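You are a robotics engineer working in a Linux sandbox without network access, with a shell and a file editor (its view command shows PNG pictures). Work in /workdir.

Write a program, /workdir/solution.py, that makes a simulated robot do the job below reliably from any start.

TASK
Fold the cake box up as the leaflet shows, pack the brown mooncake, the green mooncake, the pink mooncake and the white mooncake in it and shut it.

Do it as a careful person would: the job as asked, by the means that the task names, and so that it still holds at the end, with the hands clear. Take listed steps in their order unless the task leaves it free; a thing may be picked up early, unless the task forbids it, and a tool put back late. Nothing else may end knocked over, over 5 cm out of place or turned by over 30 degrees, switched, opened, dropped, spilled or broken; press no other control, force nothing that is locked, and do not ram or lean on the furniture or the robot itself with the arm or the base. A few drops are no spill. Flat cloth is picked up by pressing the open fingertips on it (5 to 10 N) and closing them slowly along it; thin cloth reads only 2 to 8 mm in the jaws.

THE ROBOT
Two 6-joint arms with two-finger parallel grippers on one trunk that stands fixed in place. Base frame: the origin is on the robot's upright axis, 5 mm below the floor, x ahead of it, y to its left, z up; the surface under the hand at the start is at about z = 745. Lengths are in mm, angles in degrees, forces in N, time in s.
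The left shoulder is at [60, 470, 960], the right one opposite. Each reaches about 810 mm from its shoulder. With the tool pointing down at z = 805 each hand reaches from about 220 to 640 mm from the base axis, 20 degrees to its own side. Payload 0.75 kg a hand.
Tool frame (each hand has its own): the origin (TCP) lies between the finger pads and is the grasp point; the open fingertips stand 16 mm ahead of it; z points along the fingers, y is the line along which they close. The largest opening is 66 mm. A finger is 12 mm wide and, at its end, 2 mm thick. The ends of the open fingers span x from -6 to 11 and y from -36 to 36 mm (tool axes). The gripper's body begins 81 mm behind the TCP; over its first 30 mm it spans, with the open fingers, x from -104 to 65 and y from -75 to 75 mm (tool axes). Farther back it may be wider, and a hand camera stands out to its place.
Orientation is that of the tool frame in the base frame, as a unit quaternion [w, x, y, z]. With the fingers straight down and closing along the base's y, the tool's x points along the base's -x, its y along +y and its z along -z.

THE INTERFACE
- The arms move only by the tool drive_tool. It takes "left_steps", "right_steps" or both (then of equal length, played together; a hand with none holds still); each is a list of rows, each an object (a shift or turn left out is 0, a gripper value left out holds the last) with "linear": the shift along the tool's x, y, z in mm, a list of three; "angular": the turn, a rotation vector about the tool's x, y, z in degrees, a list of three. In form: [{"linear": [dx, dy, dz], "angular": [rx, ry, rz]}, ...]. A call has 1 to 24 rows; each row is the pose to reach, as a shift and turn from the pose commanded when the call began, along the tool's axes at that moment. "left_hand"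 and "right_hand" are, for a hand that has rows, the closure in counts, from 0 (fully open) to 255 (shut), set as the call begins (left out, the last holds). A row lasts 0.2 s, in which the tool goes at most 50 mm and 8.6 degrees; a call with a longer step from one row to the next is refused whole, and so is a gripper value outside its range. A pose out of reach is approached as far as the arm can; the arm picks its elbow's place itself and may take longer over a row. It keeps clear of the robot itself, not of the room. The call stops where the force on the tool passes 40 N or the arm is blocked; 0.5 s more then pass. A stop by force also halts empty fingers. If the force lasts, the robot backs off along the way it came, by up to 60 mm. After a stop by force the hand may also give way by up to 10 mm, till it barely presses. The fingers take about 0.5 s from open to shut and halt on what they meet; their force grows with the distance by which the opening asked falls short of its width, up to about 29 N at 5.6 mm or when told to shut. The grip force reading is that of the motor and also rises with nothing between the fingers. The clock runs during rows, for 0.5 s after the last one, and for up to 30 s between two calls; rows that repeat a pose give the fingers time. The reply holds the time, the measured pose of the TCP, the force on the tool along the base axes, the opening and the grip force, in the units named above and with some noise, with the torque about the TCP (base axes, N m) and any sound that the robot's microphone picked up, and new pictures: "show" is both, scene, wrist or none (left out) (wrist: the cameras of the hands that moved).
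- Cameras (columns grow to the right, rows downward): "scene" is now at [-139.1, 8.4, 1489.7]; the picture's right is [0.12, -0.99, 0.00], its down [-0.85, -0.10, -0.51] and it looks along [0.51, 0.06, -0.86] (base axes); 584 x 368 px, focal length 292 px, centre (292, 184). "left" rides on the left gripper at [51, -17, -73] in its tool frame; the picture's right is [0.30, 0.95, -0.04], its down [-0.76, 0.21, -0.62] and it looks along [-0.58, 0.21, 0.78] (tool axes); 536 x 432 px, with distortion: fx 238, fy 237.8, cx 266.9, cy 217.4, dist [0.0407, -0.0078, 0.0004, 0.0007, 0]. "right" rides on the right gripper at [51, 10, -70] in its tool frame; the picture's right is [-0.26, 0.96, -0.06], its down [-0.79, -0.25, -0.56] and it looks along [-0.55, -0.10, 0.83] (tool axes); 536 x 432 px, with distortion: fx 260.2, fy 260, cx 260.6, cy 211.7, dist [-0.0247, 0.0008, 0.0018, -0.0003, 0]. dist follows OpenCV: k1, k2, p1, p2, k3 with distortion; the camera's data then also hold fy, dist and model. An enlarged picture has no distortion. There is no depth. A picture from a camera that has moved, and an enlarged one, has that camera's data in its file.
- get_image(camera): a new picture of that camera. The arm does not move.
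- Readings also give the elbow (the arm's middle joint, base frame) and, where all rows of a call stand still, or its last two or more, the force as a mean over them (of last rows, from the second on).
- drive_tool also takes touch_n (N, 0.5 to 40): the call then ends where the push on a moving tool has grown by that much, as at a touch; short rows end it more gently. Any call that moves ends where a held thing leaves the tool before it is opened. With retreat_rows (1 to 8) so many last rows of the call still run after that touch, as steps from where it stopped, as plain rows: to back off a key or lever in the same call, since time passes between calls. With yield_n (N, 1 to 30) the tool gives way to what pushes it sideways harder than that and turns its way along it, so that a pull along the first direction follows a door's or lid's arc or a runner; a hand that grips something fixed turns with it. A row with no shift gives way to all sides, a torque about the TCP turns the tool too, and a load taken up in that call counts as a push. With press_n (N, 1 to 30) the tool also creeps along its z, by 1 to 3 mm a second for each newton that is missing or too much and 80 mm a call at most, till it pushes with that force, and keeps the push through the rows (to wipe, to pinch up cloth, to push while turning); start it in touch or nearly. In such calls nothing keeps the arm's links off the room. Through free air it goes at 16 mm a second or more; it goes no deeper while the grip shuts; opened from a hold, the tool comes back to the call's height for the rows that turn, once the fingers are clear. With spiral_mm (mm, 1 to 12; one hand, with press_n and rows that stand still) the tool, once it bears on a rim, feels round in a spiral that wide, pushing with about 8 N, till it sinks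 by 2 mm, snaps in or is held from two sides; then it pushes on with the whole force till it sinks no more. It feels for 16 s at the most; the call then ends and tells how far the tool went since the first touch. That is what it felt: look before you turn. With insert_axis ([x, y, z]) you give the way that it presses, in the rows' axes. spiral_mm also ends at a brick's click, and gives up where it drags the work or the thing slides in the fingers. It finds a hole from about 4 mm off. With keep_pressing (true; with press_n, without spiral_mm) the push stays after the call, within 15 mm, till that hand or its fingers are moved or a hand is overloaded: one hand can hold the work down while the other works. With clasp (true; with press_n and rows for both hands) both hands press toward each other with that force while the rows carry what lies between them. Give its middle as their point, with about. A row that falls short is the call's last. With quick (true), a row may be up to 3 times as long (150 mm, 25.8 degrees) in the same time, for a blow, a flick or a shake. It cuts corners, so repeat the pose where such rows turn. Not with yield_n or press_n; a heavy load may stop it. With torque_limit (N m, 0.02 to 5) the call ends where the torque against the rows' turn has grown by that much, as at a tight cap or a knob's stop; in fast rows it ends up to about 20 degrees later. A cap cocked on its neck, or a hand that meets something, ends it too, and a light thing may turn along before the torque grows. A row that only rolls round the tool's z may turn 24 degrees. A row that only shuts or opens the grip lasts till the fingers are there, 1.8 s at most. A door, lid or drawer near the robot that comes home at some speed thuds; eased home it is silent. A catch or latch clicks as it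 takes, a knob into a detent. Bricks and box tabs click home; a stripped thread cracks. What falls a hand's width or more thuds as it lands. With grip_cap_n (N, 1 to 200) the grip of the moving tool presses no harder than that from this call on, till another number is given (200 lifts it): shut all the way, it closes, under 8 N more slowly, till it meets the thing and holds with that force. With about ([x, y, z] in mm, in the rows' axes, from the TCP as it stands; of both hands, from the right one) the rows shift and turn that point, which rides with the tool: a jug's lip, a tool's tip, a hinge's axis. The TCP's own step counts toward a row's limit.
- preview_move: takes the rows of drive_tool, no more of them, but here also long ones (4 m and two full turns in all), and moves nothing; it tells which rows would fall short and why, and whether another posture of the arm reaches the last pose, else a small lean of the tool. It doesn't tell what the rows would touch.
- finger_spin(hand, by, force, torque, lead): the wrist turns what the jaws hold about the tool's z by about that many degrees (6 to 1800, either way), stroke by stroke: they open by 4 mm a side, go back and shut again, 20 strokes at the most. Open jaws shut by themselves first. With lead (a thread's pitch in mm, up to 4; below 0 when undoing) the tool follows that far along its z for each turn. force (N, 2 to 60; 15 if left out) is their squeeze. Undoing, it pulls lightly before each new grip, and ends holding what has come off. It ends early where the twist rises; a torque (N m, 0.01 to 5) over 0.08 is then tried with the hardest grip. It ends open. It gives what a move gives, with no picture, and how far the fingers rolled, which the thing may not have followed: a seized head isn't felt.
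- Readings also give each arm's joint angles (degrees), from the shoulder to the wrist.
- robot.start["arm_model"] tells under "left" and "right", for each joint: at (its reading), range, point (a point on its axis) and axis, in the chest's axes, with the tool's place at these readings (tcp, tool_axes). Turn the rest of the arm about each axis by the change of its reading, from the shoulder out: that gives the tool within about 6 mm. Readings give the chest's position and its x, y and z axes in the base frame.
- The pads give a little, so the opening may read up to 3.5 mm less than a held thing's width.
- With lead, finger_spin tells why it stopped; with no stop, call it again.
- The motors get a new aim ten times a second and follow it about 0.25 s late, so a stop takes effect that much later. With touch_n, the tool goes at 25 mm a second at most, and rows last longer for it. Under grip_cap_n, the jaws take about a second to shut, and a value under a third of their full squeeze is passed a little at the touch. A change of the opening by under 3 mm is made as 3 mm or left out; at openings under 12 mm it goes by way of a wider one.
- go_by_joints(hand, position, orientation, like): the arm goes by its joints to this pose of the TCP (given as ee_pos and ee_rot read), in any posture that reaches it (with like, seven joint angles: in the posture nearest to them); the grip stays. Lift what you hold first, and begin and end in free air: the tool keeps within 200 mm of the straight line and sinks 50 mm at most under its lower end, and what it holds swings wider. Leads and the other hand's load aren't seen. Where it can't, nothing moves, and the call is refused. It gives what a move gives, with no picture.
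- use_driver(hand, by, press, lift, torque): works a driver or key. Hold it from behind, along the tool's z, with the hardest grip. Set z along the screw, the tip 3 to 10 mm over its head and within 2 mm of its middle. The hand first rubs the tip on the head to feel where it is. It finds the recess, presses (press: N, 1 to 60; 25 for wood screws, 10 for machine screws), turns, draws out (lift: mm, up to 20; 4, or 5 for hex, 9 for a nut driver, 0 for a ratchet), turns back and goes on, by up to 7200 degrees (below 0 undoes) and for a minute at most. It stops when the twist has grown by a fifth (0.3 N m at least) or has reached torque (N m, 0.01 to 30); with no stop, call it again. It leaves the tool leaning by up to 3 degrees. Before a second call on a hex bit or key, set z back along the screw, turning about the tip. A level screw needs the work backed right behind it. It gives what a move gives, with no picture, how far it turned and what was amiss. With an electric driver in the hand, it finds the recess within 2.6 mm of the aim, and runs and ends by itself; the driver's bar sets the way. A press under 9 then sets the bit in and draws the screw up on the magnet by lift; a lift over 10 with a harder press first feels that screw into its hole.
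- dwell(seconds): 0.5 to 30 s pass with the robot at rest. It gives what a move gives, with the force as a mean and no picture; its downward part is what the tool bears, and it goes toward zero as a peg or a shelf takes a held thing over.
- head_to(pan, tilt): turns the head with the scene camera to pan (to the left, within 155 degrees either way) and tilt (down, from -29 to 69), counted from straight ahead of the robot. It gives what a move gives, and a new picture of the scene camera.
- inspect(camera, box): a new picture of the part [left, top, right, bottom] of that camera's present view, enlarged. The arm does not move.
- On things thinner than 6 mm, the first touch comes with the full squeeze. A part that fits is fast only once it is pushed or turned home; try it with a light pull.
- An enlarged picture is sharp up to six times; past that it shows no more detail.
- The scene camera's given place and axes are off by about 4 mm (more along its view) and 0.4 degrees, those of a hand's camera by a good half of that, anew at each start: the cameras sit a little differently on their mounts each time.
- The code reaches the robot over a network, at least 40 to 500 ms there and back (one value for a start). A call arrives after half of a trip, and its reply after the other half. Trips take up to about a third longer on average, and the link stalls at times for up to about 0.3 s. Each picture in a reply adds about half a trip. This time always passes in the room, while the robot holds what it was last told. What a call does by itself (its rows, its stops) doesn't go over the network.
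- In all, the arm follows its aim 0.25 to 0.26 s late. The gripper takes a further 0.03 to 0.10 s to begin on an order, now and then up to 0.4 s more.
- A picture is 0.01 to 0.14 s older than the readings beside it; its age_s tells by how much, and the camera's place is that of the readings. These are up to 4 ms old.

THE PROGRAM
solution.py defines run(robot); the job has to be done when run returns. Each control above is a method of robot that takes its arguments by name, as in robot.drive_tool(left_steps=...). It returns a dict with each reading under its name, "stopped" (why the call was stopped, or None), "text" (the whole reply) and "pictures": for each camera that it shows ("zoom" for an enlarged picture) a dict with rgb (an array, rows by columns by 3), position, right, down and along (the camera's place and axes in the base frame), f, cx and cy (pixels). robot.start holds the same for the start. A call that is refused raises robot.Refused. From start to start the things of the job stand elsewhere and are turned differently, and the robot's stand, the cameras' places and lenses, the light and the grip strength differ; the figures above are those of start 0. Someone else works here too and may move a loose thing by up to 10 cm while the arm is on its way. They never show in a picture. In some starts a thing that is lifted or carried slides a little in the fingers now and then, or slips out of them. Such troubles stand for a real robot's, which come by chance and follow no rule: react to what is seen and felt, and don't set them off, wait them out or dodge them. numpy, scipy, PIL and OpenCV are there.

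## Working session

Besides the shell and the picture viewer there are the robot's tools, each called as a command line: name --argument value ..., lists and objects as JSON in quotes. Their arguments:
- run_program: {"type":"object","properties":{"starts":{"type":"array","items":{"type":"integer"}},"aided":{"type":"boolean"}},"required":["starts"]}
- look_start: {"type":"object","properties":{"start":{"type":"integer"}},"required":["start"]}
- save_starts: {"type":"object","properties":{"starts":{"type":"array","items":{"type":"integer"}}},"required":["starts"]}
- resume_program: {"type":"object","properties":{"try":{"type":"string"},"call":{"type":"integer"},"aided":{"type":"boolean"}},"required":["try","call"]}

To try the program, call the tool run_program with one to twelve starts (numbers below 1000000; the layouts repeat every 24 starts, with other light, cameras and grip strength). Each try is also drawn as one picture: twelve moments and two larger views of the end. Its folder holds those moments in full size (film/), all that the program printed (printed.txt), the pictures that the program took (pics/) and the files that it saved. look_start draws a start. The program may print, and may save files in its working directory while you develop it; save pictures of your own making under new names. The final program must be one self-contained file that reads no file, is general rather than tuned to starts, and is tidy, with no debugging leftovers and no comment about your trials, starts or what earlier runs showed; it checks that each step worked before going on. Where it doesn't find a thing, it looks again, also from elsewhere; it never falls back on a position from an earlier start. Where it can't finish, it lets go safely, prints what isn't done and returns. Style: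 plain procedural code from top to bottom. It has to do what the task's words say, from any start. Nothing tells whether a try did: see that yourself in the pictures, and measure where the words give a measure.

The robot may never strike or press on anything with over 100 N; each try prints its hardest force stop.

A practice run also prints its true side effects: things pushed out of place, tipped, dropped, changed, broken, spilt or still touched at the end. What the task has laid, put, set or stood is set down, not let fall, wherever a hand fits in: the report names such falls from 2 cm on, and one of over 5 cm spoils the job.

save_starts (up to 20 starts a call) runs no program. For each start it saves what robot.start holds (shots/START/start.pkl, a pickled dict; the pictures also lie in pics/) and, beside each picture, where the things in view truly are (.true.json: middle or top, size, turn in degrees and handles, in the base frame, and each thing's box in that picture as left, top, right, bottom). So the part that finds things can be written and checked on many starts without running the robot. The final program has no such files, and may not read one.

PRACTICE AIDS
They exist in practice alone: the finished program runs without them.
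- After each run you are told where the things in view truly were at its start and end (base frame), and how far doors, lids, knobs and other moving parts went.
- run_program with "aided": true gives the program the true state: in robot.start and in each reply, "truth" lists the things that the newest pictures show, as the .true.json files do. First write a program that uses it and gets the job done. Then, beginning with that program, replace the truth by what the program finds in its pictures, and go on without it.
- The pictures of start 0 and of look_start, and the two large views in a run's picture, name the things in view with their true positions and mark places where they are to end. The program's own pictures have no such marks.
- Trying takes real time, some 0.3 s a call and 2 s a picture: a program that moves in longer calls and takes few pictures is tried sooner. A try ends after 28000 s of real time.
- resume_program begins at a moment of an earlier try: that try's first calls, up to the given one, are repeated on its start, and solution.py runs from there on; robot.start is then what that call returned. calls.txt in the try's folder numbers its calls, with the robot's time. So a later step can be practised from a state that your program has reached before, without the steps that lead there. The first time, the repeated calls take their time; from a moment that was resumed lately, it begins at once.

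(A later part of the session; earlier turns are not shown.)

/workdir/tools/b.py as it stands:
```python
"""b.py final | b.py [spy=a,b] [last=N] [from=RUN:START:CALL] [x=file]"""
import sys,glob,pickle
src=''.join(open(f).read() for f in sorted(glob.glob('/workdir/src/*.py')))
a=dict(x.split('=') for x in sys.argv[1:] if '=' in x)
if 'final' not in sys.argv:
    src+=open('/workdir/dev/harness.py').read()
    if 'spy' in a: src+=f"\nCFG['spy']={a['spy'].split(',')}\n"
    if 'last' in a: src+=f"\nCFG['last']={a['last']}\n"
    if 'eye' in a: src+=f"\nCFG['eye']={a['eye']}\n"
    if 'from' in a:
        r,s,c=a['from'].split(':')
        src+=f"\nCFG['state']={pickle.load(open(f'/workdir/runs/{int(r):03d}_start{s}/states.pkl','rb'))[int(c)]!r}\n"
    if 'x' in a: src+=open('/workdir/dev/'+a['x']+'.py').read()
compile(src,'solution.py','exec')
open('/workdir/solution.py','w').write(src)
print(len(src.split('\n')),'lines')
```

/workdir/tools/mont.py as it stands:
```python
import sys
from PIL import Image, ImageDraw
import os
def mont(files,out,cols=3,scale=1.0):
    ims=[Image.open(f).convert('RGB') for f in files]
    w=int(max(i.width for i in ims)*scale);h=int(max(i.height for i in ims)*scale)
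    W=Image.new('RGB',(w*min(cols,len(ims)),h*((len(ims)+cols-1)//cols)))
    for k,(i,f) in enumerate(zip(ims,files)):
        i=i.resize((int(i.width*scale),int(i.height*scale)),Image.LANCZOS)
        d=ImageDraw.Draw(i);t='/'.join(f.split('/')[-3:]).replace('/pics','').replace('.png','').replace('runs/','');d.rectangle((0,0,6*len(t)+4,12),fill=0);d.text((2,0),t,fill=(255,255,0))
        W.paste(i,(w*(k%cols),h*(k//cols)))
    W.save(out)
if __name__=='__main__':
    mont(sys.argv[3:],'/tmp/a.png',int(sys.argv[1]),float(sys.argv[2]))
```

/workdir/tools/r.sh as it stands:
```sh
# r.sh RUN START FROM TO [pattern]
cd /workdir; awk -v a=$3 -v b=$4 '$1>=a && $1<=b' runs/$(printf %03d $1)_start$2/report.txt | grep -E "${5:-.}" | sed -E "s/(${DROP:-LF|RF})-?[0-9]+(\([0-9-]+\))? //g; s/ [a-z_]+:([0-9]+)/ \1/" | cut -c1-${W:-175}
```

View /workdir/runs/078_start2406/film.png

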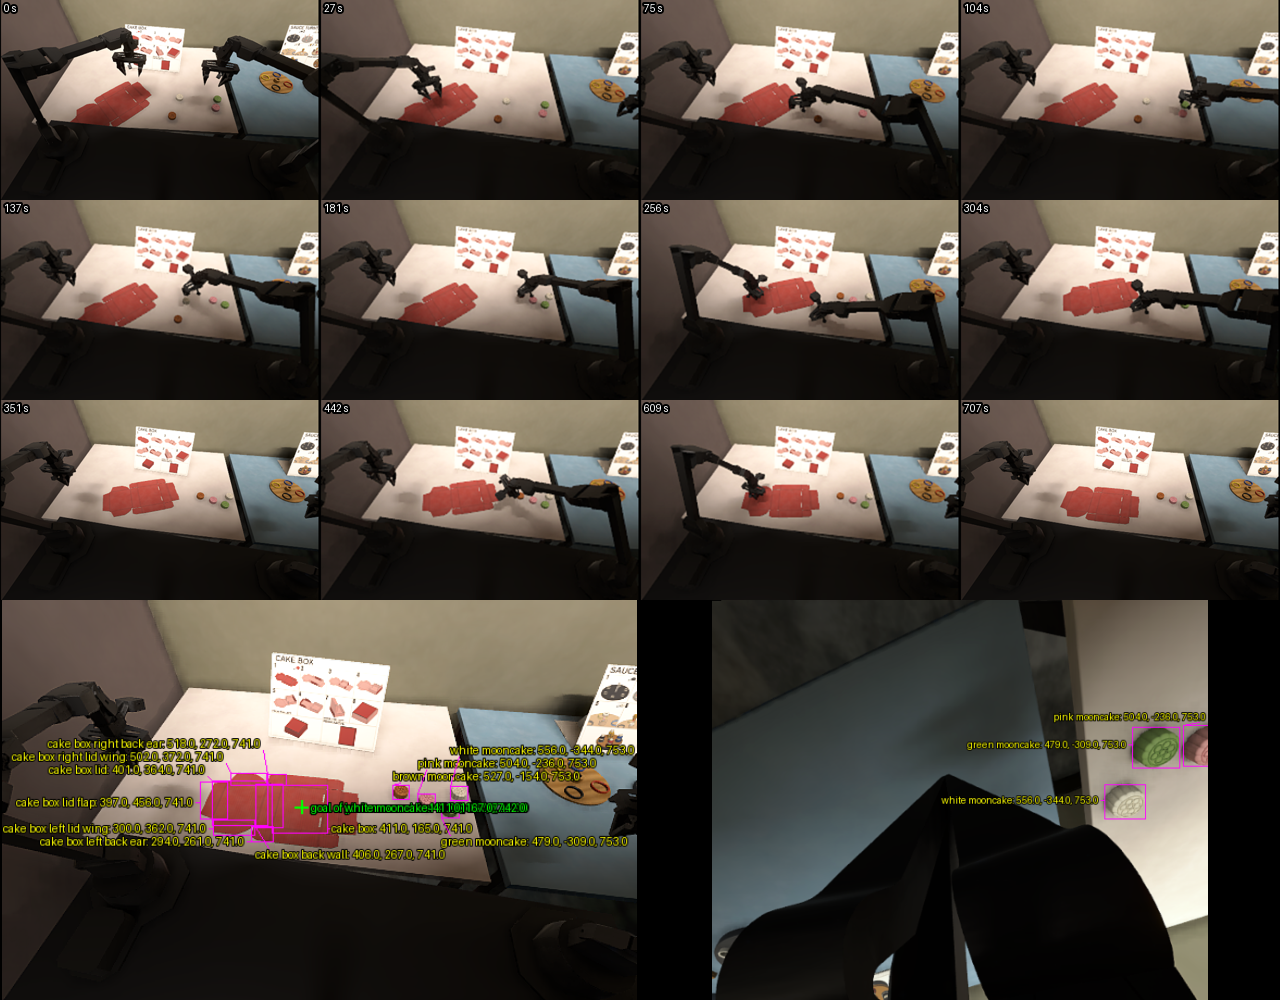

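```bash
cd /workdir && D=runs/078_start2406/pics; python3 tools/mont.py 4 0.5 $D/{102,117,129,153,176,199,219,281,302,323,344,365}_zoom.png; python3 - <<'E'
import re
src=open('solution.py').read()
for n in ('look','note_box','find_blank','calibrate','locate'):
    for m in re.finditer(r'^def %s\w*\(.*?(?=^\S)'%n,src,re.S|re.M): print(m.group(0).rstrip()+'\n')
E
```

```text
def look(search=None):
    """Measures where the box is and how it is folded; search maps panels to the range their angle may be in.

    If that doesn't explain the picture, the box is sought on the whole table, and then at any fold angles.
    """
    search, C, lost = search or {}, camera("scene", None, S["errors"]), False
    anyhow = {name: (-24, 112) for name, angle in S["angles"].items() if angle or name in search}
    for ranges, share in ((search, .5), (search, .2), (search, .9), (anyhow | search, .5), (search | anyhow, .5)):
        expected = S["angles"] | {name: low + share * (high - low) for name, (low, high) in search.items()}
        if lost:
            locate(S["robot"].get_image(camera="scene")["pictures"]["scene"], C, expected)
        picture = zoom(at(S["box"], 1.15 * np.r_[box_points(expected), [[110, 0, 60], [-110, 0, 0]]]))
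        B, angles, unexplained = fit_box(picture, C, hiding(picture, C), S["box"], expected, ranges)
        moved, lost = apart(B, S["box"])[0], unexplained > (.12 if ranges is search else .07)
        if not lost:
            note_box(B)
            if moved < 15:
                S["angles"] = angles
                return picture
    raise RuntimeError("the box doesn't look as it should")

def note_box(B):
    """Notes that the box has come to a pose, and the cakes in it along with it."""
    for name, p in S["cakes"].items():
        if np.all(np.abs(cake_at(name)[:2]) < (80, 70)):
            S["cakes"][name] = at(B @ inv(S["box"]), p)
    S["box"] = B

def find_blank():
    """Turns the head till it sees the flat blank."""
    for pan, tilt in ((10, 52), (25, 52), (-10, 52)):
        S["reply"] = S["robot"].head_to(pan=pan, tilt=tilt)
        S["scene"] = S["reply"]["pictures"]["scene"]
        S["mount"]["scene"] = stated_pose(S["scene"])
        if locate(S["scene"], S["mount"]["scene"], S["angles"]):
            return
    raise RuntimeError("the flat blank isn't to be seen")

def calibrate(reach):
    """Shows the flat blank to all three cameras, and fits their errors and the arms' to all views so far."""
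    views, places = S["views"], S["places"]
    pictures = [("scene", None, look())]
    for hand in HANDS:
        rise(hand, 100)
        for T in viewpoints(hand, 10):
            swing(hand, inv(S["box"]) @ T, gap=66, rest=1, show="wrist")
            pictures.append((hand, read_joints(hand), S["reply"]["pictures"][hand]))
        park(hand)
        if not places:
            mounts = [untwist(inv(S["mount"][hand]) @ inv(forward(hand, q)[0]) @ stated_pose(picture))
                      for name, q, picture in pictures if name == hand]
            S["mount"][hand] = S["mount"][hand] @ twist(np.mean(mounts, 0))
    before = S["box"]
    pictures.append(("scene", None, look()))
    if apart(before, S["box"])[0] > 4:
        return False
    for name, q, picture in pictures:
        if name != "scene":
            q = (q + joints_for(name, stated_pose(picture) @ inv(S["mount"][name]))) / 2
        fit = fit_camera(picture, inv(S["box"]) @ camera(name, q, S["errors"]), S["angles"], reach)
        fit = fit and fit_camera(picture, fit[0], S["angles"], 4)
        if fit:
            views.append((name, q, len(places), *fit))
    places.append([*S["box"][:2, 3], heading(S["box"])])
    spread = np.array(2 * ARM_ERRORS + SCENE_ERRORS)

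    def unpack(x):
        boxes = [level(u, v, x[42], turn) for u, v, turn in x[43:].reshape(-1, 3)]
        return {"left": x[:18], "right": x[18:36], "scene": x[36:42]}, boxes

    def misses(x):
        errors, boxes = unpack(x)
        return np.concatenate([x[:42] / spread] + [weights @ untwist(inv(boxes[k] @ C) @ camera(name, q, errors))
                                                   for name, q, k, C, weights in views])

    guess = np.r_[S["errors"]["left"], S["errors"]["right"], S["errors"]["scene"], S["box"][2, 3], np.ravel(places)]
    S["errors"], boxes = unpack(least_squares(misses, guess, loss="soft_l1", x_scale="jac", ftol=1e-5).x)
    S["box"] = boxes[-1]
    cameras = [view[0] for view in views]
    return "scene" in cameras and all(cameras.count(hand) >= 6 for hand in HANDS)

def locate(picture, C, angles):
    """Finds roughly where the box lies, folded at these angles, in a whole scene picture; tells whether it did."""
    card, clear = redness(picture)
    middle, eye = S["box"][:3, 3], C[:3, 3]
    points = plane(np.arange(-100, 1100, 6), np.arange(-800, 1000, 6), middle[2])
    evidence = sample((card - .5) * clear, pixels(picture, C, points))
    matches = []
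    for turn in heading(S["box"]) + (np.arange(-45, 46, 3) if any(angles.values()) else np.arange(-180, 180, 3)):
        shape = np.zeros((111, 111), np.float32)
        for name, faces in FACES.items():
            rays = at(level(*middle, turn) @ folded(name, angles), faces[-1][0]) - eye
            outline = eye + rays * (middle[2] - eye[2]) / rays[:, 2:] - middle
            cv2.fillPoly(shape, [np.int32(outline[:, :2] / 6 + 55.5)], 1)
        _, score, _, (i, j) = cv2.minMaxLoc(cv2.filter2D(evidence, -1, shape / shape.sum()))
        matches.append((score, *points[j, i], turn))
    found = max(matches)[0] > (.12 if angles["back wall"] else .25)
    if found:
        note_box(level(*max(matches)[1:]))
    return found
```

View /tmp/a.png

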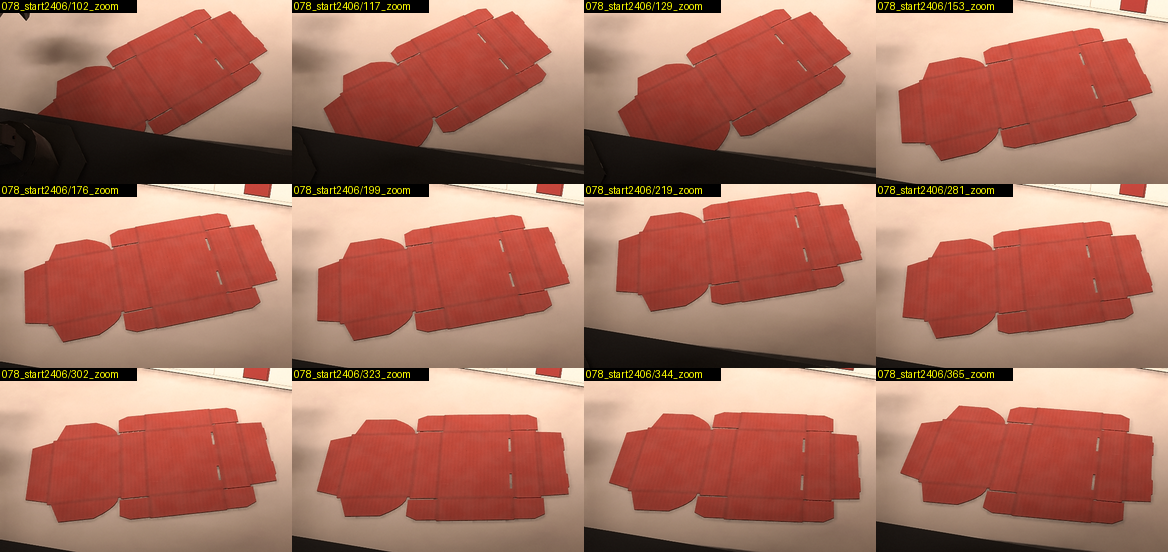

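```bash
cd /workdir && cat > tools/seq.py <<'E'
"""seq.py RUN START [FROM]: compressed call sequence and picture names"""
import itertools,sys,glob,os
d=f'/workdir/runs/{int(sys.argv[1]):03d}_start{sys.argv[2]}'
a=int(sys.argv[3]) if len(sys.argv)>3 else 0
L=[l.split() for l in open(d+'/calls.txt') if l[0].isdigit()]
print(' '.join(f"{'G' if k=='get_image' else k[0] if k!='dwell' else 'w'}{len(g)}"+(f"@{g[0][0]}" if k=='inspect' else '') for k,g in ((k,list(g)) for k,g in itertools.groupby([l for l in L if int(l[0])>=a],key=lambda l:l[3]))))
P=sorted((int(os.path.basename(p).split('_')[0]),os.path.basename(p).split('_')[1][0]) for p in glob.glob(d+'/pics/*.png'))
print(' '.join(f'{n}{c}' for n,c in P if n>=a))
E
python3 tools/seq.py 78 2411 760; python3 tools/seq.py 78 2409 660; sed -n '/^def raise_back_wall/,$p' src/f_fold.py
```

```text
d2 g1 i3@763 d11 g1 i3@778 d10 i2@791 d6 g1 d1 g1 d1 g1 d1 g1 w1 i1@807 d9 i1@817 d17 g1 d2 g1 w1 i1@840 d10 i1@851 d17 g1 d2 g1 w1 i2@874 d10 i1@886 d17 g1 d2 g1 w1 i2@909 d8 g1 d1 g1 d1 g1 d1 g1 d1 g1 w1 i2@929 d8 g1 d1 g1 d1 g1 d1 g1 w1 i1@947 d8 g1 d1 g1 d1 g1 d1 g1 w1 i1@964 d8 g1 d1 g1 d1 g1 d1 g1 d1 g1 w1 i1@983 d8 g1 d1 g1 d1 g1 d1 g1 w1 i1@1000 d8 g1 d1 g1 d1 g1 d1 g1 w1 i1@1017
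763z 778z 779z 780z 781z 783r 794z 795z 796z 798r 809z 810z 811z 814r 825z 826z 827z 829r 840z 841z 842z 854z 855z 870z 880z 904z 915z 939z 940z 951z 975z 976z 995z 996z 1014z 1031z 1051z 1068z 1086z
g1 d1 g1 i1@663 d6 g1 d2 g1 i1@674 d11 i1@686 d4 w1 d4 g1 d2 g1 i4@700 d5 g1 i4@710 d11 g1 i4@726 d11 g1 i4@742 d11 g1 i4@758 d8 g1 i6@771 d8 g1 i5@786 d8 g1 i5@800
680z 721z 732z 745z 759z 760z 761z 762z 765r 766r 770z 771z 772z 773z 775r 786z 787z 788z 789z 791r 803z 804z 805z 806z 808r 819z 820z 821z 822z 832z 833z 834z 835z 836z 837z 848z 849z 850z 851z 852z 862z 863z 864z 865z 866z
def raise_back_wall():
    """Bends the back wall upright; with the lid's weight on it, it springs back about half way."""
    for _ in range(4):
        if S["angles"]["back wall"] + S["angles"]["lid"] > 32:
            return
        attempt(HANDS, bend_back_wall)
        park(*HANDS)
        look({"back wall": (0, 92), "lid": (-8, 40)})
    raise RuntimeError("the back wall doesn't stay up")


def tuck_lid():
    """Brings the lid over, bends its flap in between the right hand's fingers and presses it home."""
    brace()
    push_lid()
    move("left", behind_lid(89, 30, 38, 0), behind_lid(89, 45, 55, 0), behind_lid(89, 60, 70, 1), mm=6, press=2)
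    unbrace()
    look({"back wall": (86, 92), "lid": (44, 68), "lid flap": (44, 84)})
    if S["angles"]["lid"] < 50:
        raise RuntimeError("the lid doesn't come down")
    R = astride("right", [20, -70, 50], Y)

    def place(back, lid, flap, roll=None):
        """One fingertip on the lid and the other on its flap, and the opening for that."""
        a, b = at(on_lid("lid", back, lid), [20, 122, -2]), at(on_lid("lid flap", back, lid, flap), [20, 23, -1.5])
        gap, M = np.linalg.norm(a - b), rot(X, bearing(*(a - b)[1:]) if roll is None else roll)
        return pose(M @ R, a - M @ Y * gap / 2), gap
    back, lid, flap = (S["angles"][name] for name in ("back wall", "lid", "lid flap"))
    T, gap = place(back, lid, flap)
    swing("right", shift([0, -60, 30]) @ T, gap=gap)
    move("right", shift(30 * Z) @ T, place(back, lid + 2, flap + 5)[0], mm=8)
    stop = pose(tool(-75, 45), [20, 83, 40])
    way = [here("left")[:3, 3] + (0, 25, 10), (10, 100, 80), (20, 95, 40)]
    move("left", *(pose(stop[:3, :3], p) for p in way), mm=20)
    move("left", stop, mm=4)
    for back, lid, flap in ((89, 63, 75), (88, 64, 90), (88, 66, 106), (88, 70, 108), (88, 74, 108), (88, 78, 106)):
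        T, gap = place(back, lid, flap)
        force = (flap - 55) / 40 * Y
        move_both({"left": [stop], "right": [T]}, {"right": gap}, {"left": -force, "right": force - Z / 2}, mm=4, deg=4)
    move("right", *(place(back, lid, flap, roll)[0] for roll in (30, 15, 0)), press=.5, deg=5)
    T = place(90, 90, flap, -5)[0]
    move("right", T, mm=5, press=1)
    move("right", T, press=10, rest=15)
    rise("right")
    move("left", shift([-20, 47, 60]) @ stop)


def shut_lid():
    """Tucks the lid in till it lies flat with the hands away."""
    for _ in range(5):
        if S["angles"]["back wall"] + S["angles"]["lid"] > 177:
            return
        if S["angles"]["lid"] < 40:
            move_box("middle", (25, 10))
        attempt(HANDS, tuck_lid)
        park(*HANDS)
        wait(3)
        look({"back wall": (20, 92), "lid": (0, 100), "lid flap": (40, 96)})
    raise RuntimeError("the lid doesn't stay shut")
```

```bash
cd /workdir; D=runs/078_start2411/pics; python3 tools/mont.py 4 0.55 $D/{840,854,855,870,880,904,915,940,951,976,996,1086}_zoom.png; sed -n '/^def brace/,/^def raise_back_wall/p' src/f_fold.py
```

```text
def brace():
    """Sets the right hand's fingers over the front wall, to keep the box from sliding or tipping."""
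    T = pose(rot(X, 55) @ astride("right", [30, -78, 50], Y), [30, -78, 52])
    swing("right", shift([0, -25, 48]) @ T, gap=11, grip_cap_n=200)
    move("right", shift(-15 * Y) @ T, shift(-Y) @ T, mm=10)
    move("right", shift(5 * Y) @ T, mm=2)
    move("right", shift(5 * Y - 5 * Z) @ T, mm=2, press=8)


def unbrace():
    T = here("right")
    move("right", shift([0, -5, 8]) @ T, shift([0, -60, 40]) @ T, mm=10)


def on_lid(name, back, lid, flap=0):
    """The frame at the crease of the lid or its flap, with y along the panel, at these fold angles."""
    return folded(name, {"back wall": back, "lid": lid, "lid flap": flap}) @ shift(PANELS[name]["crease"])


def lift_lid():
    """Lifts the lid by its flap, far enough that it stays off the table."""
    R = rot(X, -88) @ astride("left", [0, 270, 20], Y)

    def place(angle, up=0):
        return on_lid("lid flap", .62 * angle, .38 * angle, S["angles"]["lid flap"]) @ pose(R, [0, 22 + up, 0])
    swing("left", place(0, 50), gap=20)
    move("left", place(0), mm=15)
    move("left", gap=0, grip_cap_n=15, rest=2)
    move("left", *map(place, np.linspace(0, 57, 11)[1:]), rest=10)
    move("left", *map(place, np.linspace(57, 20, 8)[1:]))
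    move("left", gap=24, grip_cap_n=200, rest=2)
    move("left", place(20, 50))


def behind_lid(back, lid, along, off):
    return pose(tool(-75, 50), at(on_lid("lid", back, lid), [-20, along, -1.5 - off]))


def push_lid():
    """Pushes the lid from behind, ever nearer to its crease, till the back wall is upright."""
    steps = [(0, 0, 185, 22), (0, 0, 125, 14), (38, 15, 110, 10), (48, 20, 75, 5), (58, 22, 45, 4), (72, 20, 25, 3),
             (89, 12, 20, 3)]
    way = [behind_lid(max(back, S["angles"]["back wall"]), max(lid, S["angles"]["lid"]), along, off)
           for back, lid, along, off in steps]
    swing("left", pose(way[0][:3, :3], [-20, 330, 190]), gap=0)
    move("left", *way[:2], mm=15)
    move_both({"left": way[2:], "right": [inv(S["box"]) @ S["aim"]["right"]]}, None,
              {"left": -3 * Y, "right": 3 * Y - 8 * Z}, mm=8)


def bend_back_wall():
    brace()
    if S["angles"]["back wall"] + S["angles"]["lid"] < 9:
        lift_lid()
        look({"back wall": (0, 32), "lid": (-8, 24)})
    if S["angles"]["back wall"] + S["angles"]["lid"] > 7:
        push_lid()
        wait(2)
        move("left", behind_lid(68, 8, 50, 4), behind_lid(42, 0, 100, 10), behind_lid(42, 0, 175, 30), mm=8)
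    unbrace()


def raise_back_wall():
```

View /tmp/a.png

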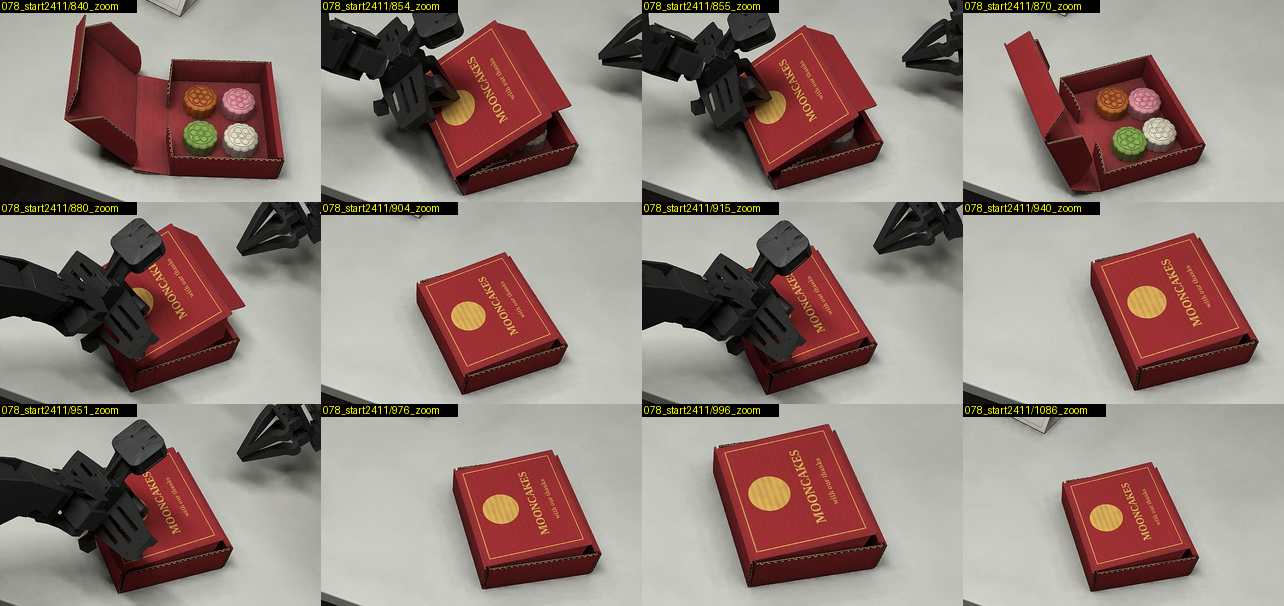

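```bash
cd /workdir && D=runs/078_start2411/pics; python3 tools/mont.py 2 1.1 $D/{840,855,880,996}_zoom.png; ls runs/078_start2411/film; python3 - <<'E'
L=[l.split() for l in open('/workdir/runs/078_start2411/calls.txt') if l[0].isdigit()]
t={int(l[0]):float(l[1]) for l in L}
for a,b in ((781,803),(808,838),(841,872),(911,925)): print(a,' '.join(f'{t[k+1]-t[k]:.1f}' for k in range(a-1,b)))
L=[l.split() for l in open('/workdir/runs/077_start1016/calls.txt') if l[0].isdigit()]
t={int(l[0]):float(l[1]) for l in L}
print('ok ',' '.join(f'{t[k+1]-t[k]:.1f}' for k in range(807,838)))
E
DROP='LF|RF|LS|RS|FW|WT|IW' sh tools/r.sh 77 1016 808 840
```

```text
00_0s.png
01_51s.png
02_122s.png
03_199s.png
04_314s.png
05_484s.png
06_738s.png
07_917s.png
08_1130s.png
09_1395s.png
10_1815s.png
11_2124s.png
781 5.9 2.1 1.5 1.2 3.5 3.0 5.5 1.5 3.1 2.4 0.2 3.3 6.8 3.4 1.3 1.4 1.5 2.2 1.4 3.5 0.9 1.1 0.8
808 10.6 2.0 1.5 1.1 3.6 3.5 4.3 2.6 2.3 0.1 6.2 3.3 2.3 1.4 1.1 1.2 1.3 1.2 1.3 1.0 2.5 1.8 4.3 1.2 1.3 2.1 4.3 0.9 1.0 3.7 1.0
841 10.5 2.1 1.3 1.2 3.7 5.7 2.6 3.9 3.1 2.2 0.2 5.3 3.3 2.4 1.5 1.4 1.3 1.4 1.5 1.6 1.7 2.4 1.9 4.2 1.3 1.3 2.3 4.3 0.9 1.1 3.7 1.0
911 10.2 2.0 1.5 1.1 3.4 3.1 1.3 1.7 3.8 2.2 4.4 2.7 0.9 1.2 0.9
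ok  5.9 2.1 1.5 1.2 3.7 2.9 5.2 3.4 2.3 0.3 6.6 3.4 2.3 1.5 1.3 1.5 1.3 1.3 1.4 1.4 2.5 2.0 4.3 1.3 1.3 2.2 3.5 0.9 1.2 3.7 1.0
809 . 1589 | r 29.7,-80.2,51.2 e -0.3,-1.2,-0.8 g11/0 F -1,-1,-1
810 . 1590 | r 30.6,-74.7,50.3 e 0.6,-1.7,-1.7 g12/0 F 1,1,-2
811 . 1591 | r 30.5,-74.4,46.3 e 0.5,-1.4,-0.7 g13/6 F 1,1,5
814 . 1631 | l -21.9,76.6,74.4 e -1.9,-1.5,4.5 g0/25 F -1,4,1 | r 30.7,-74.0,46.5 e 0.7,-1.0,-0.5 g13/4 F 2,-1,4
817 L 1664 t1655 at 380,-26,-3 m0.04 LB86(90) RB85(90) BW91 LID62 LW87 RW92 FL60 | box -2,-1,-1 y0 t0
820 . 1680 | l 19.2,95.0,39.4 e -0.8,-0.0,-0.6 g0/24 F 2,-3,-5
821 . 1681 | l 20.4,84.3,38.0 e 0.4,1.3,-2.0 g0/25 F 0,-0,-2
822 . 1685 | l 21.8,83.1,39.5 e 1.8,0.1,-0.5 g0/25 F 3,-3,-3
823 . 1685 | l 21.1,83.4,40.7 e 1.1,0.4,0.7 g0/25 F 3,-3,-4
824 . 1685 | l 20.0,83.7,39.2 e -0.0,0.7,-0.8 g0/25 F 1,0,-1
825 . 1685 | l 20.9,84.6,39.0 e 0.9,1.6,-1.0 g0/26 F -0,2,-2
826 . 1685 | l 20.0,84.8,38.5 e 0.0,1.8,-1.5 g0/25 F -3,5,-3
827 . 1685 | l 20.1,84.9,38.6 e 0.1,1.9,-1.4 g0/25 F -4,7,-2 | r 19.6,-49.7,70.4 e -0.4,0.9,-0.6 g29/1 F -1,-2,-5
829 . 1688 | r 19.2,-60.8,51.2 e -0.8,-0.6,-1.5 g29/0 F 0,-0,-1
830 . 1689 | r 19.4,-60.7,50.9 e -0.6,-0.6,-1.8 g29/0 F -0,0,8
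840 L 1704 t1705 at 378,-30,-4 m0.01 LB86 RB85 BW89 LID95 LW87 RW92 FL65 | box -1,-1,-1 y-1 t0
840 == step 8 t1705 real 2200
```

View /tmp/a.png

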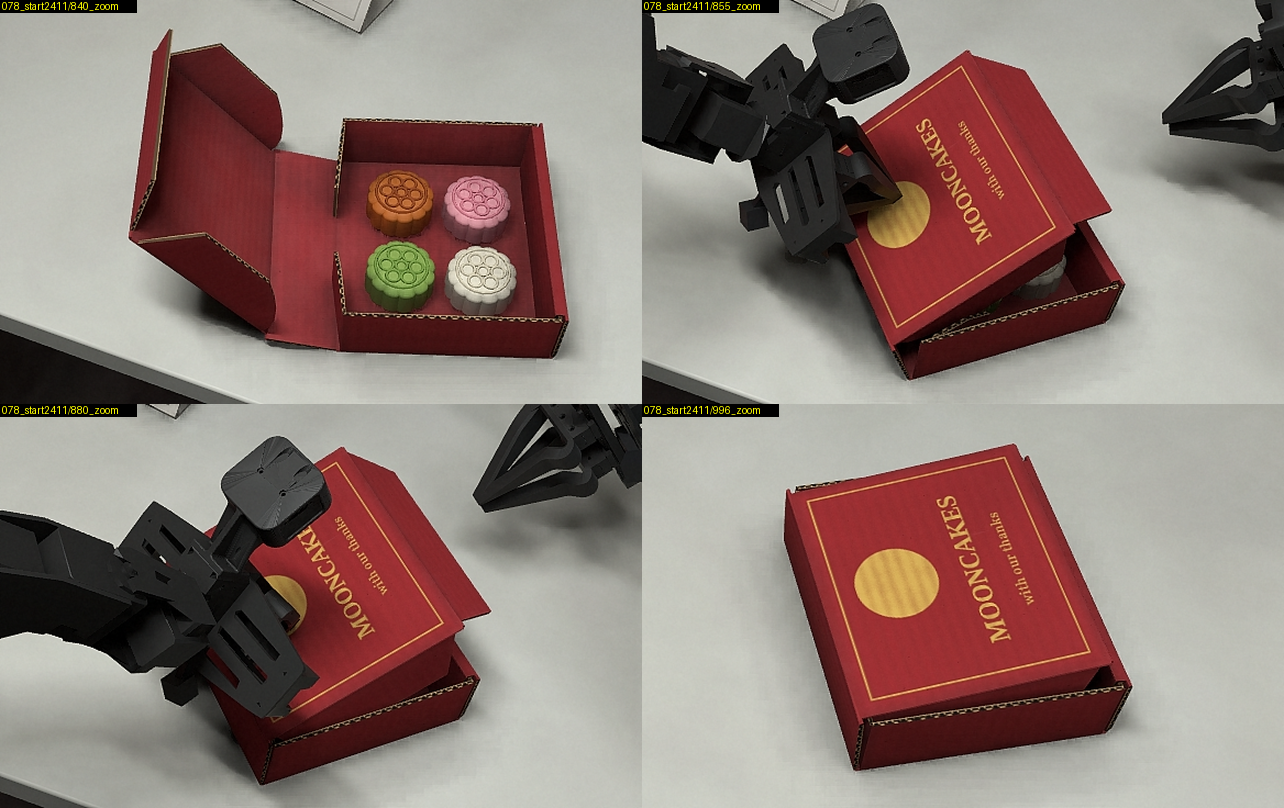

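```bash
cd /workdir && python3 tools/b.py last=0; D=runs/078_start2409/pics; ls $D/*.png | xargs -n1 basename | sed 's/.png//g; s/_zoom/z/g; s/_right/r/; s/_left/l/' | sort -n | awk '$1+0>38 && $1+0<130' | tr '\n' ' '; python3 tools/mont.py 3 0.65 $D/761_zoom.png $D/765_right.png $D/766_right.png $D/772_zoom.png $D/788_zoom.png $D/864_zoom.png
```

```text
1943 lines
041z 042z 044z 045z 046z 047z 049z 052r 065z 066z 068z 071r 084z 085z 086z 089r 102z 103z 104z 126z 
```

View /tmp/a.png

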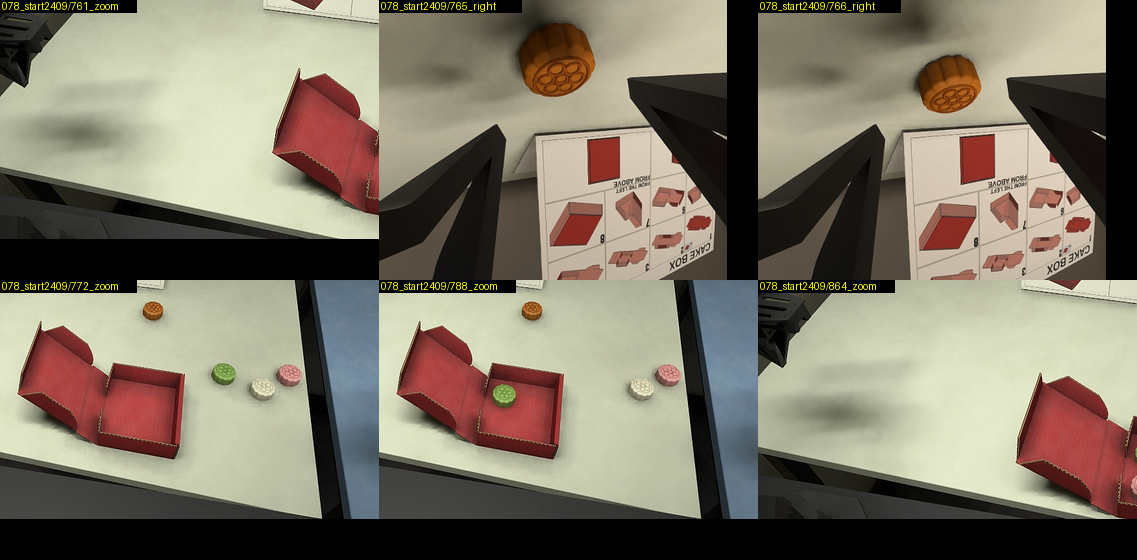

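run_program --starts '[2406,2411,2409]' --aided true

```text
start 2406: the program ran to its end; ended at 703 s after 339 calls; force stops 0; side effects: none; picture: runs/079_start2406/film.png
truly, at the start (base frame, mm): cake box middle [398.0, 308.0, 741.0], turned 46.0 degrees; brown mooncake middle [321.0, -23.0, 753.0], turned -119.0 degrees; cake box inside top [397.0, 310.0, 742.0], turned 46.0 degrees; green mooncake middle [479.0, -309.0, 753.0], turned 41.0 degrees; pink mooncake middle [409.0, -289.0, 753.0], turned -88.0 degrees; white mooncake middle [467.0, -64.0, 753.0], turned 174.0 degrees; cake box left front ear middle [396.0, 157.0, 741.0], turned to -0.0 degrees (shut 90.0, open 0.0); cake box left side middle [321.0, 227.0, 741.0], turned to 0.0 degrees (shut 90.0, open 0.0); cake box front wall middle [473.0, 238.0, 741.0], turned to -0.0 degrees (shut 90.0, open 0.0); cake box wall top middle [494.0, 218.0, 741.0], turned to -0.0 degrees (shut 90.0, open 0.0); cake box inner wall middle [514.0, 198.0, 741.0], turned to -0.0 degrees (shut 90.0, open 0.0); cake box left back ear middle [248.0, 297.0, 741.0], turned to 0.0 degrees (shut 90.0, open 0.0); cake box right front ear middle [550.0, 319.0, 741.0], turned to -0.0 degrees (shut 90.0, open 0.0); cake box back wall middle [324.0, 379.0, 741.0], turned to -0.0 degrees (shut 90.0, open 0.0); cake box right side middle [476.0, 390.0, 741.0], turned to -0.0 degrees (shut 90.0, open 0.0); cake box right back ear middle [402.0, 460.0, 741.0], turned to 0.0 degrees (shut 90.0, open 0.0)
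truly, at the end (base frame, mm): cake box middle [406.0, 164.0, 741.0], turned 2.0 degrees; brown mooncake middle [526.0, -154.0, 753.0], turned -134.0 degrees; cake box inside top [406.0, 166.0, 742.0], turned 2.0 degrees; green mooncake middle [479.0, -309.0, 753.0], turned 41.0 degrees; pink mooncake middle [504.0, -237.0, 753.0], turned -27.0 degrees; white mooncake middle [554.0, -344.0, 753.0], turned 133.0 degrees; cake box lid flap middle [397.0, 455.0, 741.0], turned to 0.1 degrees (shut 90.0, open 0.0); cake box left lid wing middle [298.0, 363.0, 741.0], turned to 0.1 degrees (shut 90.0, open 0.0); cake box lid middle [400.0, 363.0, 741.0], turned to 0.0 degrees (shut 90.0, open 0.0); cake box right lid wing middle [501.0, 369.0, 741.0], turned to 0.1 degrees (shut 90.0, open 0.0); cake box left back ear middle [291.0, 262.0, 741.0], turned to 0.1 degrees (shut 90.0, open 0.0); cake box back wall middle [402.0, 266.0, 741.0], turned to -0.0 degrees (shut 90.0, open 0.0); cake box right back ear middle [514.0, 269.0, 741.0], turned to 0.0 degrees (shut 90.0, open 0.0)
truly, parts that move: cake box left front ear turns from 90 (shut) to 0 (open) degrees: -0 at the start, -0 to -0 on the way, 0 at the end; cake box left side turns from 90 (shut) to 0 (open) degrees: 0 at the start, 0 to 0 on the way, 0 at the end; cake box front wall turns from 90 (shut) to 0 (open) degrees: -0 at the start, -0.1 to -0 on the way, 0 at the end; cake box wall top turns from 90 (shut) to 0 (open) degrees: -0 at the start, -0.1 to -0 on the way, -0 at the end; cake box inner wall turns from 90 (shut) to 0 (open) degrees: -0 at the start, -0 to 0.1 on the way, 0 at the end; cake box left back ear turns from 90 (shut) to 0 (open) degrees: 0 at the start, 0 to 0.1 on the way, 0.1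 at the end; cake box right front ear turns from 90 (shut) to 0 (open) degrees: -0 at the start, -0 to -0 on the way, 0 at the end; cake box back wall turns from 90 (shut) to 0 (open) degrees: -0 at the start, -0 to -0 on the way, -0 at the end
FAILED 339 RuntimeError("the box doesn't slide to its place")

start 2411: the program ran to its end; ended at 304 s after 143 calls; force stops 0; side effects: none; picture: runs/079_start2411/film.png
truly, at the start (base frame, mm): cake box middle [486.0, 288.0, 735.0], turned -32.0 degrees; brown mooncake middle [423.0, -79.0, 747.0], turned -118.0 degrees; cake box inside top [487.0, 289.0, 736.0], turned -32.0 degrees; green mooncake middle [290.0, -183.0, 747.0], turned -1.0 degrees; pink mooncake middle [583.0, -70.0, 747.0], turned 150.0 degrees; white mooncake middle [529.0, 21.0, 747.0], turned -173.0 degrees; cake box left front ear middle [336.0, 260.0, 735.0], turned to -0.0 degrees (shut 90.0, open 0.0); cake box wall top middle [416.0, 176.0, 735.0], turned to -0.0 degrees (shut 90.0, open 0.0); cake box front wall middle [431.0, 201.0, 735.0], turned to -0.0 degrees (shut 90.0, open 0.0); cake box inner wall middle [401.0, 152.0, 735.0], turned to -0.0 degrees (shut 90.0, open 0.0); cake box left side middle [391.0, 347.0, 735.0], turned to -0.0 degrees (shut 90.0, open 0.0); cake box right front ear middle [526.0, 141.0, 735.0], turned to -0.0 degrees (shut 90.0, open 0.0); cake box left back ear middle [445.0, 433.0, 735.0], turned to 0.0 degrees (shut 90.0, open 0.0); cake box right side middle [581.0, 228.0, 735.0], turned to -0.0 degrees (shut 90.0, open 0.0); cake box back wall middle [540.0, 374.0, 735.0], turned to -0.0 degrees (shut 90.0, open 0.0); cake box right back ear middle [635.0, 314.0,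 735.0], turned to 0.0 degrees (shut 90.0, open 0.0)
truly, at the end (base frame, mm): cake box middle [405.0, 193.0, 735.0], turned -3.0 degrees; brown mooncake middle [514.0, -324.0, 747.0], turned -148.0 degrees; cake box inside top [405.0, 194.0, 737.0], turned -3.0 degrees; green mooncake middle [290.0, -183.0, 747.0], turned -1.0 degrees; pink mooncake middle [583.0, -70.0, 747.0], turned 150.0 degrees; white mooncake middle [552.0, -186.0, 747.0], turned 172.0 degrees; cake box lid flap middle [421.0, 484.0, 735.0], turned to 0.0 degrees (shut 90.0, open 0.0); cake box left lid wing middle [315.0, 400.0, 735.0], turned to 0.1 degrees (shut 90.0, open 0.0); cake box lid middle [416.0, 392.0, 735.0], turned to -0.0 degrees (shut 90.0, open 0.0); cake box left back ear middle [299.0, 300.0, 735.0], turned to 0.1 degrees (shut 90.0, open 0.0); cake box right lid wing middle [517.0, 390.0, 735.0], turned to 0.1 degrees (shut 90.0, open 0.0); cake box back wall middle [410.0, 295.0, 735.0], turned to -0.0 degrees (shut 90.0, open 0.0); cake box right back ear middle [522.0, 288.0, 735.0], turned to 0.0 degrees (shut 90.0, open 0.0); cake box left side middle [293.0, 199.0, 735.0], turned to 0.0 degrees (shut 90.0, open 0.0)
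truly, parts that move: cake box left front ear turns from 90 (shut) to 0 (open) degrees: -0 at the start, -0 to -0 on the way, 0 at the end; cake box wall top turns from 90 (shut) to 0 (open) degrees: -0 at the start, -0.1 to -0 on the way, -0 at the end; cake box front wall turns from 90 (shut) to 0 (open) degrees: -0 at the start, -0 to -0 on the way, 0 at the end; cake box inner wall turns from 90 (shut) to 0 (open) degrees: -0 at the start, -0 to -0 on the way, 0 at the end; cake box left side turns from 90 (shut) to 0 (open) degrees: -0 at the start, -0 to -0 on the way, 0 at the end; cake box right front ear turns from 90 (shut) to 0 (open) degrees: -0 at the start, -0 to -0 on the way, 0 at the end; cake box left back ear turns from 90 (shut) to 0 (open) degrees: 0 at the start, 0 to 0.1 on the way, 0.1 at the end; cake box right side turns from 90 (shut) to 0 (open) degrees: -0 at the start, -0 to -0 on the way, 0 at the end
done

start 2409: the program ran to its end; ended at 321 s after 147 calls; force stops 0; side effects: none; picture: runs/079_start2409/film.png
truly, at the start (base frame, mm): cake box middle [428.0, 171.0, 737.0], turned 41.0 degrees; brown mooncake middle [642.0, -82.0, 748.0], turned 98.0 degrees; cake box inside top [427.0, 172.0, 739.0], turned 41.0 degrees; green mooncake middle [296.0, -74.0, 748.0], turned 47.0 degrees; pink mooncake middle [396.0, -180.0, 748.0], turned 100.0 degrees; white mooncake middle [465.0, -273.0, 748.0], turned -97.0 degrees; cake box left side middle [344.0, 97.0, 737.0], turned to 0.0 degrees (shut 90.0, open 0.0); cake box left front ear middle [412.0, 20.0, 737.0], turned to -0.0 degrees (shut 90.0, open 0.0); cake box left back ear middle [277.0, 173.0, 737.0], turned to 0.0 degrees (shut 90.0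, open 0.0); cake box front wall middle [496.0, 94.0, 737.0], turned to -0.0 degrees (shut 90.0, open 0.0); cake box back wall middle [360.0, 248.0, 737.0], turned to -0.0 degrees (shut 90.0, open 0.0); cake box wall top middle [515.0, 73.0, 737.0], turned to -0.0 degrees (shut 90.0, open 0.0); cake box inner wall middle [534.0, 52.0, 737.0], turned to -0.0 degrees (shut 90.0, open 0.0); cake box left lid wing middle [218.0, 256.0, 737.0], turned to 0.0 degrees (shut 90.0, open 0.0); cake box right side middle [512.0, 245.0, 737.0], turned to -0.0 degrees (shut 90.0, open 0.0); cake box lid middle [296.0, 320.0, 737.0], turned to -0.0 degrees (shut 90.0, open 0.0)
truly, at the end (base frame, mm): cake box middle [405.0, 168.0, 737.0], turned 3.0 degrees; brown mooncake middle [642.0, -82.0, 748.0], turned 98.0 degrees; cake box inside top [405.0, 170.0, 739.0], turned 3.0 degrees; green mooncake middle [520.0, -193.0, 748.0], turned 49.0 degrees; pink mooncake middle [540.0, -336.0, 748.0], turned 65.0 degrees; white mooncake middle [491.0, -276.0, 748.0], turned -69.0 degrees; cake box lid flap middle [392.0, 460.0, 737.0], turned to 0.0 degrees (shut 90.0, open 0.0); cake box left lid wing middle [295.0, 366.0, 737.0], turned to 0.1 degrees (shut 90.0, open 0.0); cake box lid middle [396.0, 367.0, 737.0], turned to 0.0 degrees (shut 90.0, open 0.0); cake box right lid wing middle [497.0, 375.0, 737.0], turned to 0.1 degrees (shut 90.0, open 0.0); cake box left back ear middle [289.0, 265.0, 737.0], turned to 0.0 degrees (shut 90.0, open 0.0); cake box back wall middle [401.0, 270.0, 737.0], turned to -0.0 degrees (shut 90.0, open 0.0); cake box right back ear middle [513.0, 275.0, 737.0], turned to 0.0 degrees (shut 90.0, open 0.0)
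truly, parts that move: cake box left side turns from 90 (shut) to 0 (open) degrees: 0 at the start, 0 to 0 on the way, 0 at the end; cake box left front ear turns from 90 (shut) to 0 (open) degrees: -0 at the start, -0 to -0 on the way, 0 at the end; cake box left back ear turns from 90 (shut) to 0 (open) degrees: 0 at the start, 0 to 0 on the way, 0 at the end; cake box front wall turns from 90 (shut) to 0 (open) degrees: -0 at the start, -0 to -0 on the way, 0 at the end; cake box back wall turns from 90 (shut) to 0 (open) degrees: -0 at the start, -0 to -0 on the way, -0 at the end; cake box wall top turns from 90 (shut) to 0 (open) degrees: -0 at the start, -0.1 to -0 on the way, -0.1 at the end; cake box inner wall turns from 90 (shut) to 0 (open) degrees: -0 at the start, -0 to 0.1 on the way, 0.1 at the end; cake box left lid wing turns from 90 (shut) to 0 (open) degrees: 0 at the start, 0 to 0.1 on the way, 0.1 at the end
done
```

```bash
cd /workdir; grep -E ' (C|P|L) ' runs/079_start2406/report.txt | grep -v survey | cut -c1-140; sh tools/r.sh 79 2406 124 143
```

```text
4 L calibrate:752 t6 at 392,311,46 m0.01  | box 2,-7,-4 y-0 t0
31 L calibrate:764 t84 at 392,312,46 m0.01  | box 1,-7,-4 y-0 t0
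31 C True [7, 10, 2] -0.3,-0.0,0.3,0.2,-0.2,0.2 -1.4,-0.1,-0.7,4.9,-1.6,-3.6 z 740.4 742.5
34 P left 400,170 middle 385,-20 near 340,-20
93 L move_box:1311 t217 at 444,202,45 m0.00  | box -5,-2,1 y-1 t0
104 L move_box:1311 t236 at 444,189,45 m0.00  | box -5,-2,1 y-1 t0
125 L move_box:1311 t273 at 496,192,26 m0.00  | box -4,-3,1 y-0 t0
146 L move_box:1311 t312 at 495,189,24 m0.00  | box -5,-4,1 y-0 t0
166 L move_box:1311 t351 at 483,187,22 m0.00  | box -4,-4,1 y-0 t0
186 L move_box:1311 t388 at 482,183,21 m0.00  | box -4,-4,1 y-1 t0
187 L perform:1736 t388 at 482,184,21 m0.00  | box -5,-4,1 y-1 t0
189 L calibrate:752 t393 at 482,183,21 m0.00  | box -4,-4,1 y-1 t0
216 L calibrate:764 t476 at 482,184,21 m0.00  | box -4,-4,1 y-1 t0
216 C True [16, 20, 4] -0.4,0.1,0.3,0.2,-0.2,-0.0 -1.2,-0.0,-0.6,4.9,-1.7,-3.5 z 740.9 742.5
219 P left 400,170 middle 385,-20 near 340,-20
242 L move_box:1311 t526 at 472,181,19 m0.00  | box -3,-4,0 y-1 t0
262 L move_box:1311 t563 at 450,176,13 m0.00  | box -2,-4,0 y-0 t0
282 L move_box:1311 t600 at 427,168,6 m0.01  | box -2,-4,0 y-1 t0
301 L move_box:1311 t634 at 414,168,3 m0.01  | box -2,-4,0 y-0 t0
320 L move_box:1311 t668 at 412,168,3 m0.00  | box -2,-4,0 y0 t0
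339 L move_box:1311 t702 at 407,168,2 m0.00  | box -1,-4,0 y-0 t0
125 L 1311 t273 at 496,192,26 m0.00  | box -4,-3,1 y-0 t0
127 . 1242 | l 0.8,225.1,6.5 e 0.8,0.1,1.5 g0/24 F 0,0,2
128 . 1243 | l -0.1,225.9,1.5 e -0.1,0.9,2.5 g0/24 F -1,1,7
129 . 1244 | l 0.1,225.7,1.5 e 0.1,0.7,2.5 g0/25 F -1,1,8
131 . 1242 | r -60.6,-160.7,6.6 e -0.6,-0.7,-1.2 g0/0 F -3,-1,2
132 . 1243 | r -60.2,-161.0,4.5 e -0.2,-1.0,2.7 g0/0 F -3,-1,6
133 . 1244 | r -60.3,-161.2,4.4 e -0.3,-1.2,2.6 g0/0 F -3,-1,7
134 . 1263 | l 5.0,224.2,1.3 e 0.5,-0.5,2.3 g0/24 F -1,-1,4 | r -207.5,-110.2,1.4 e 13.5,-17.1,-0.5 g0/0 F 6,-4,4
135 . 1264 | l 6.2,223.4,1.4 e 1.2,-0.8,0.1 g0/25 F -0,0,0 | r -208.3,-109.0,1.6 e -0.8,1.1,0.2 g0/0 F -0,-0,0
```

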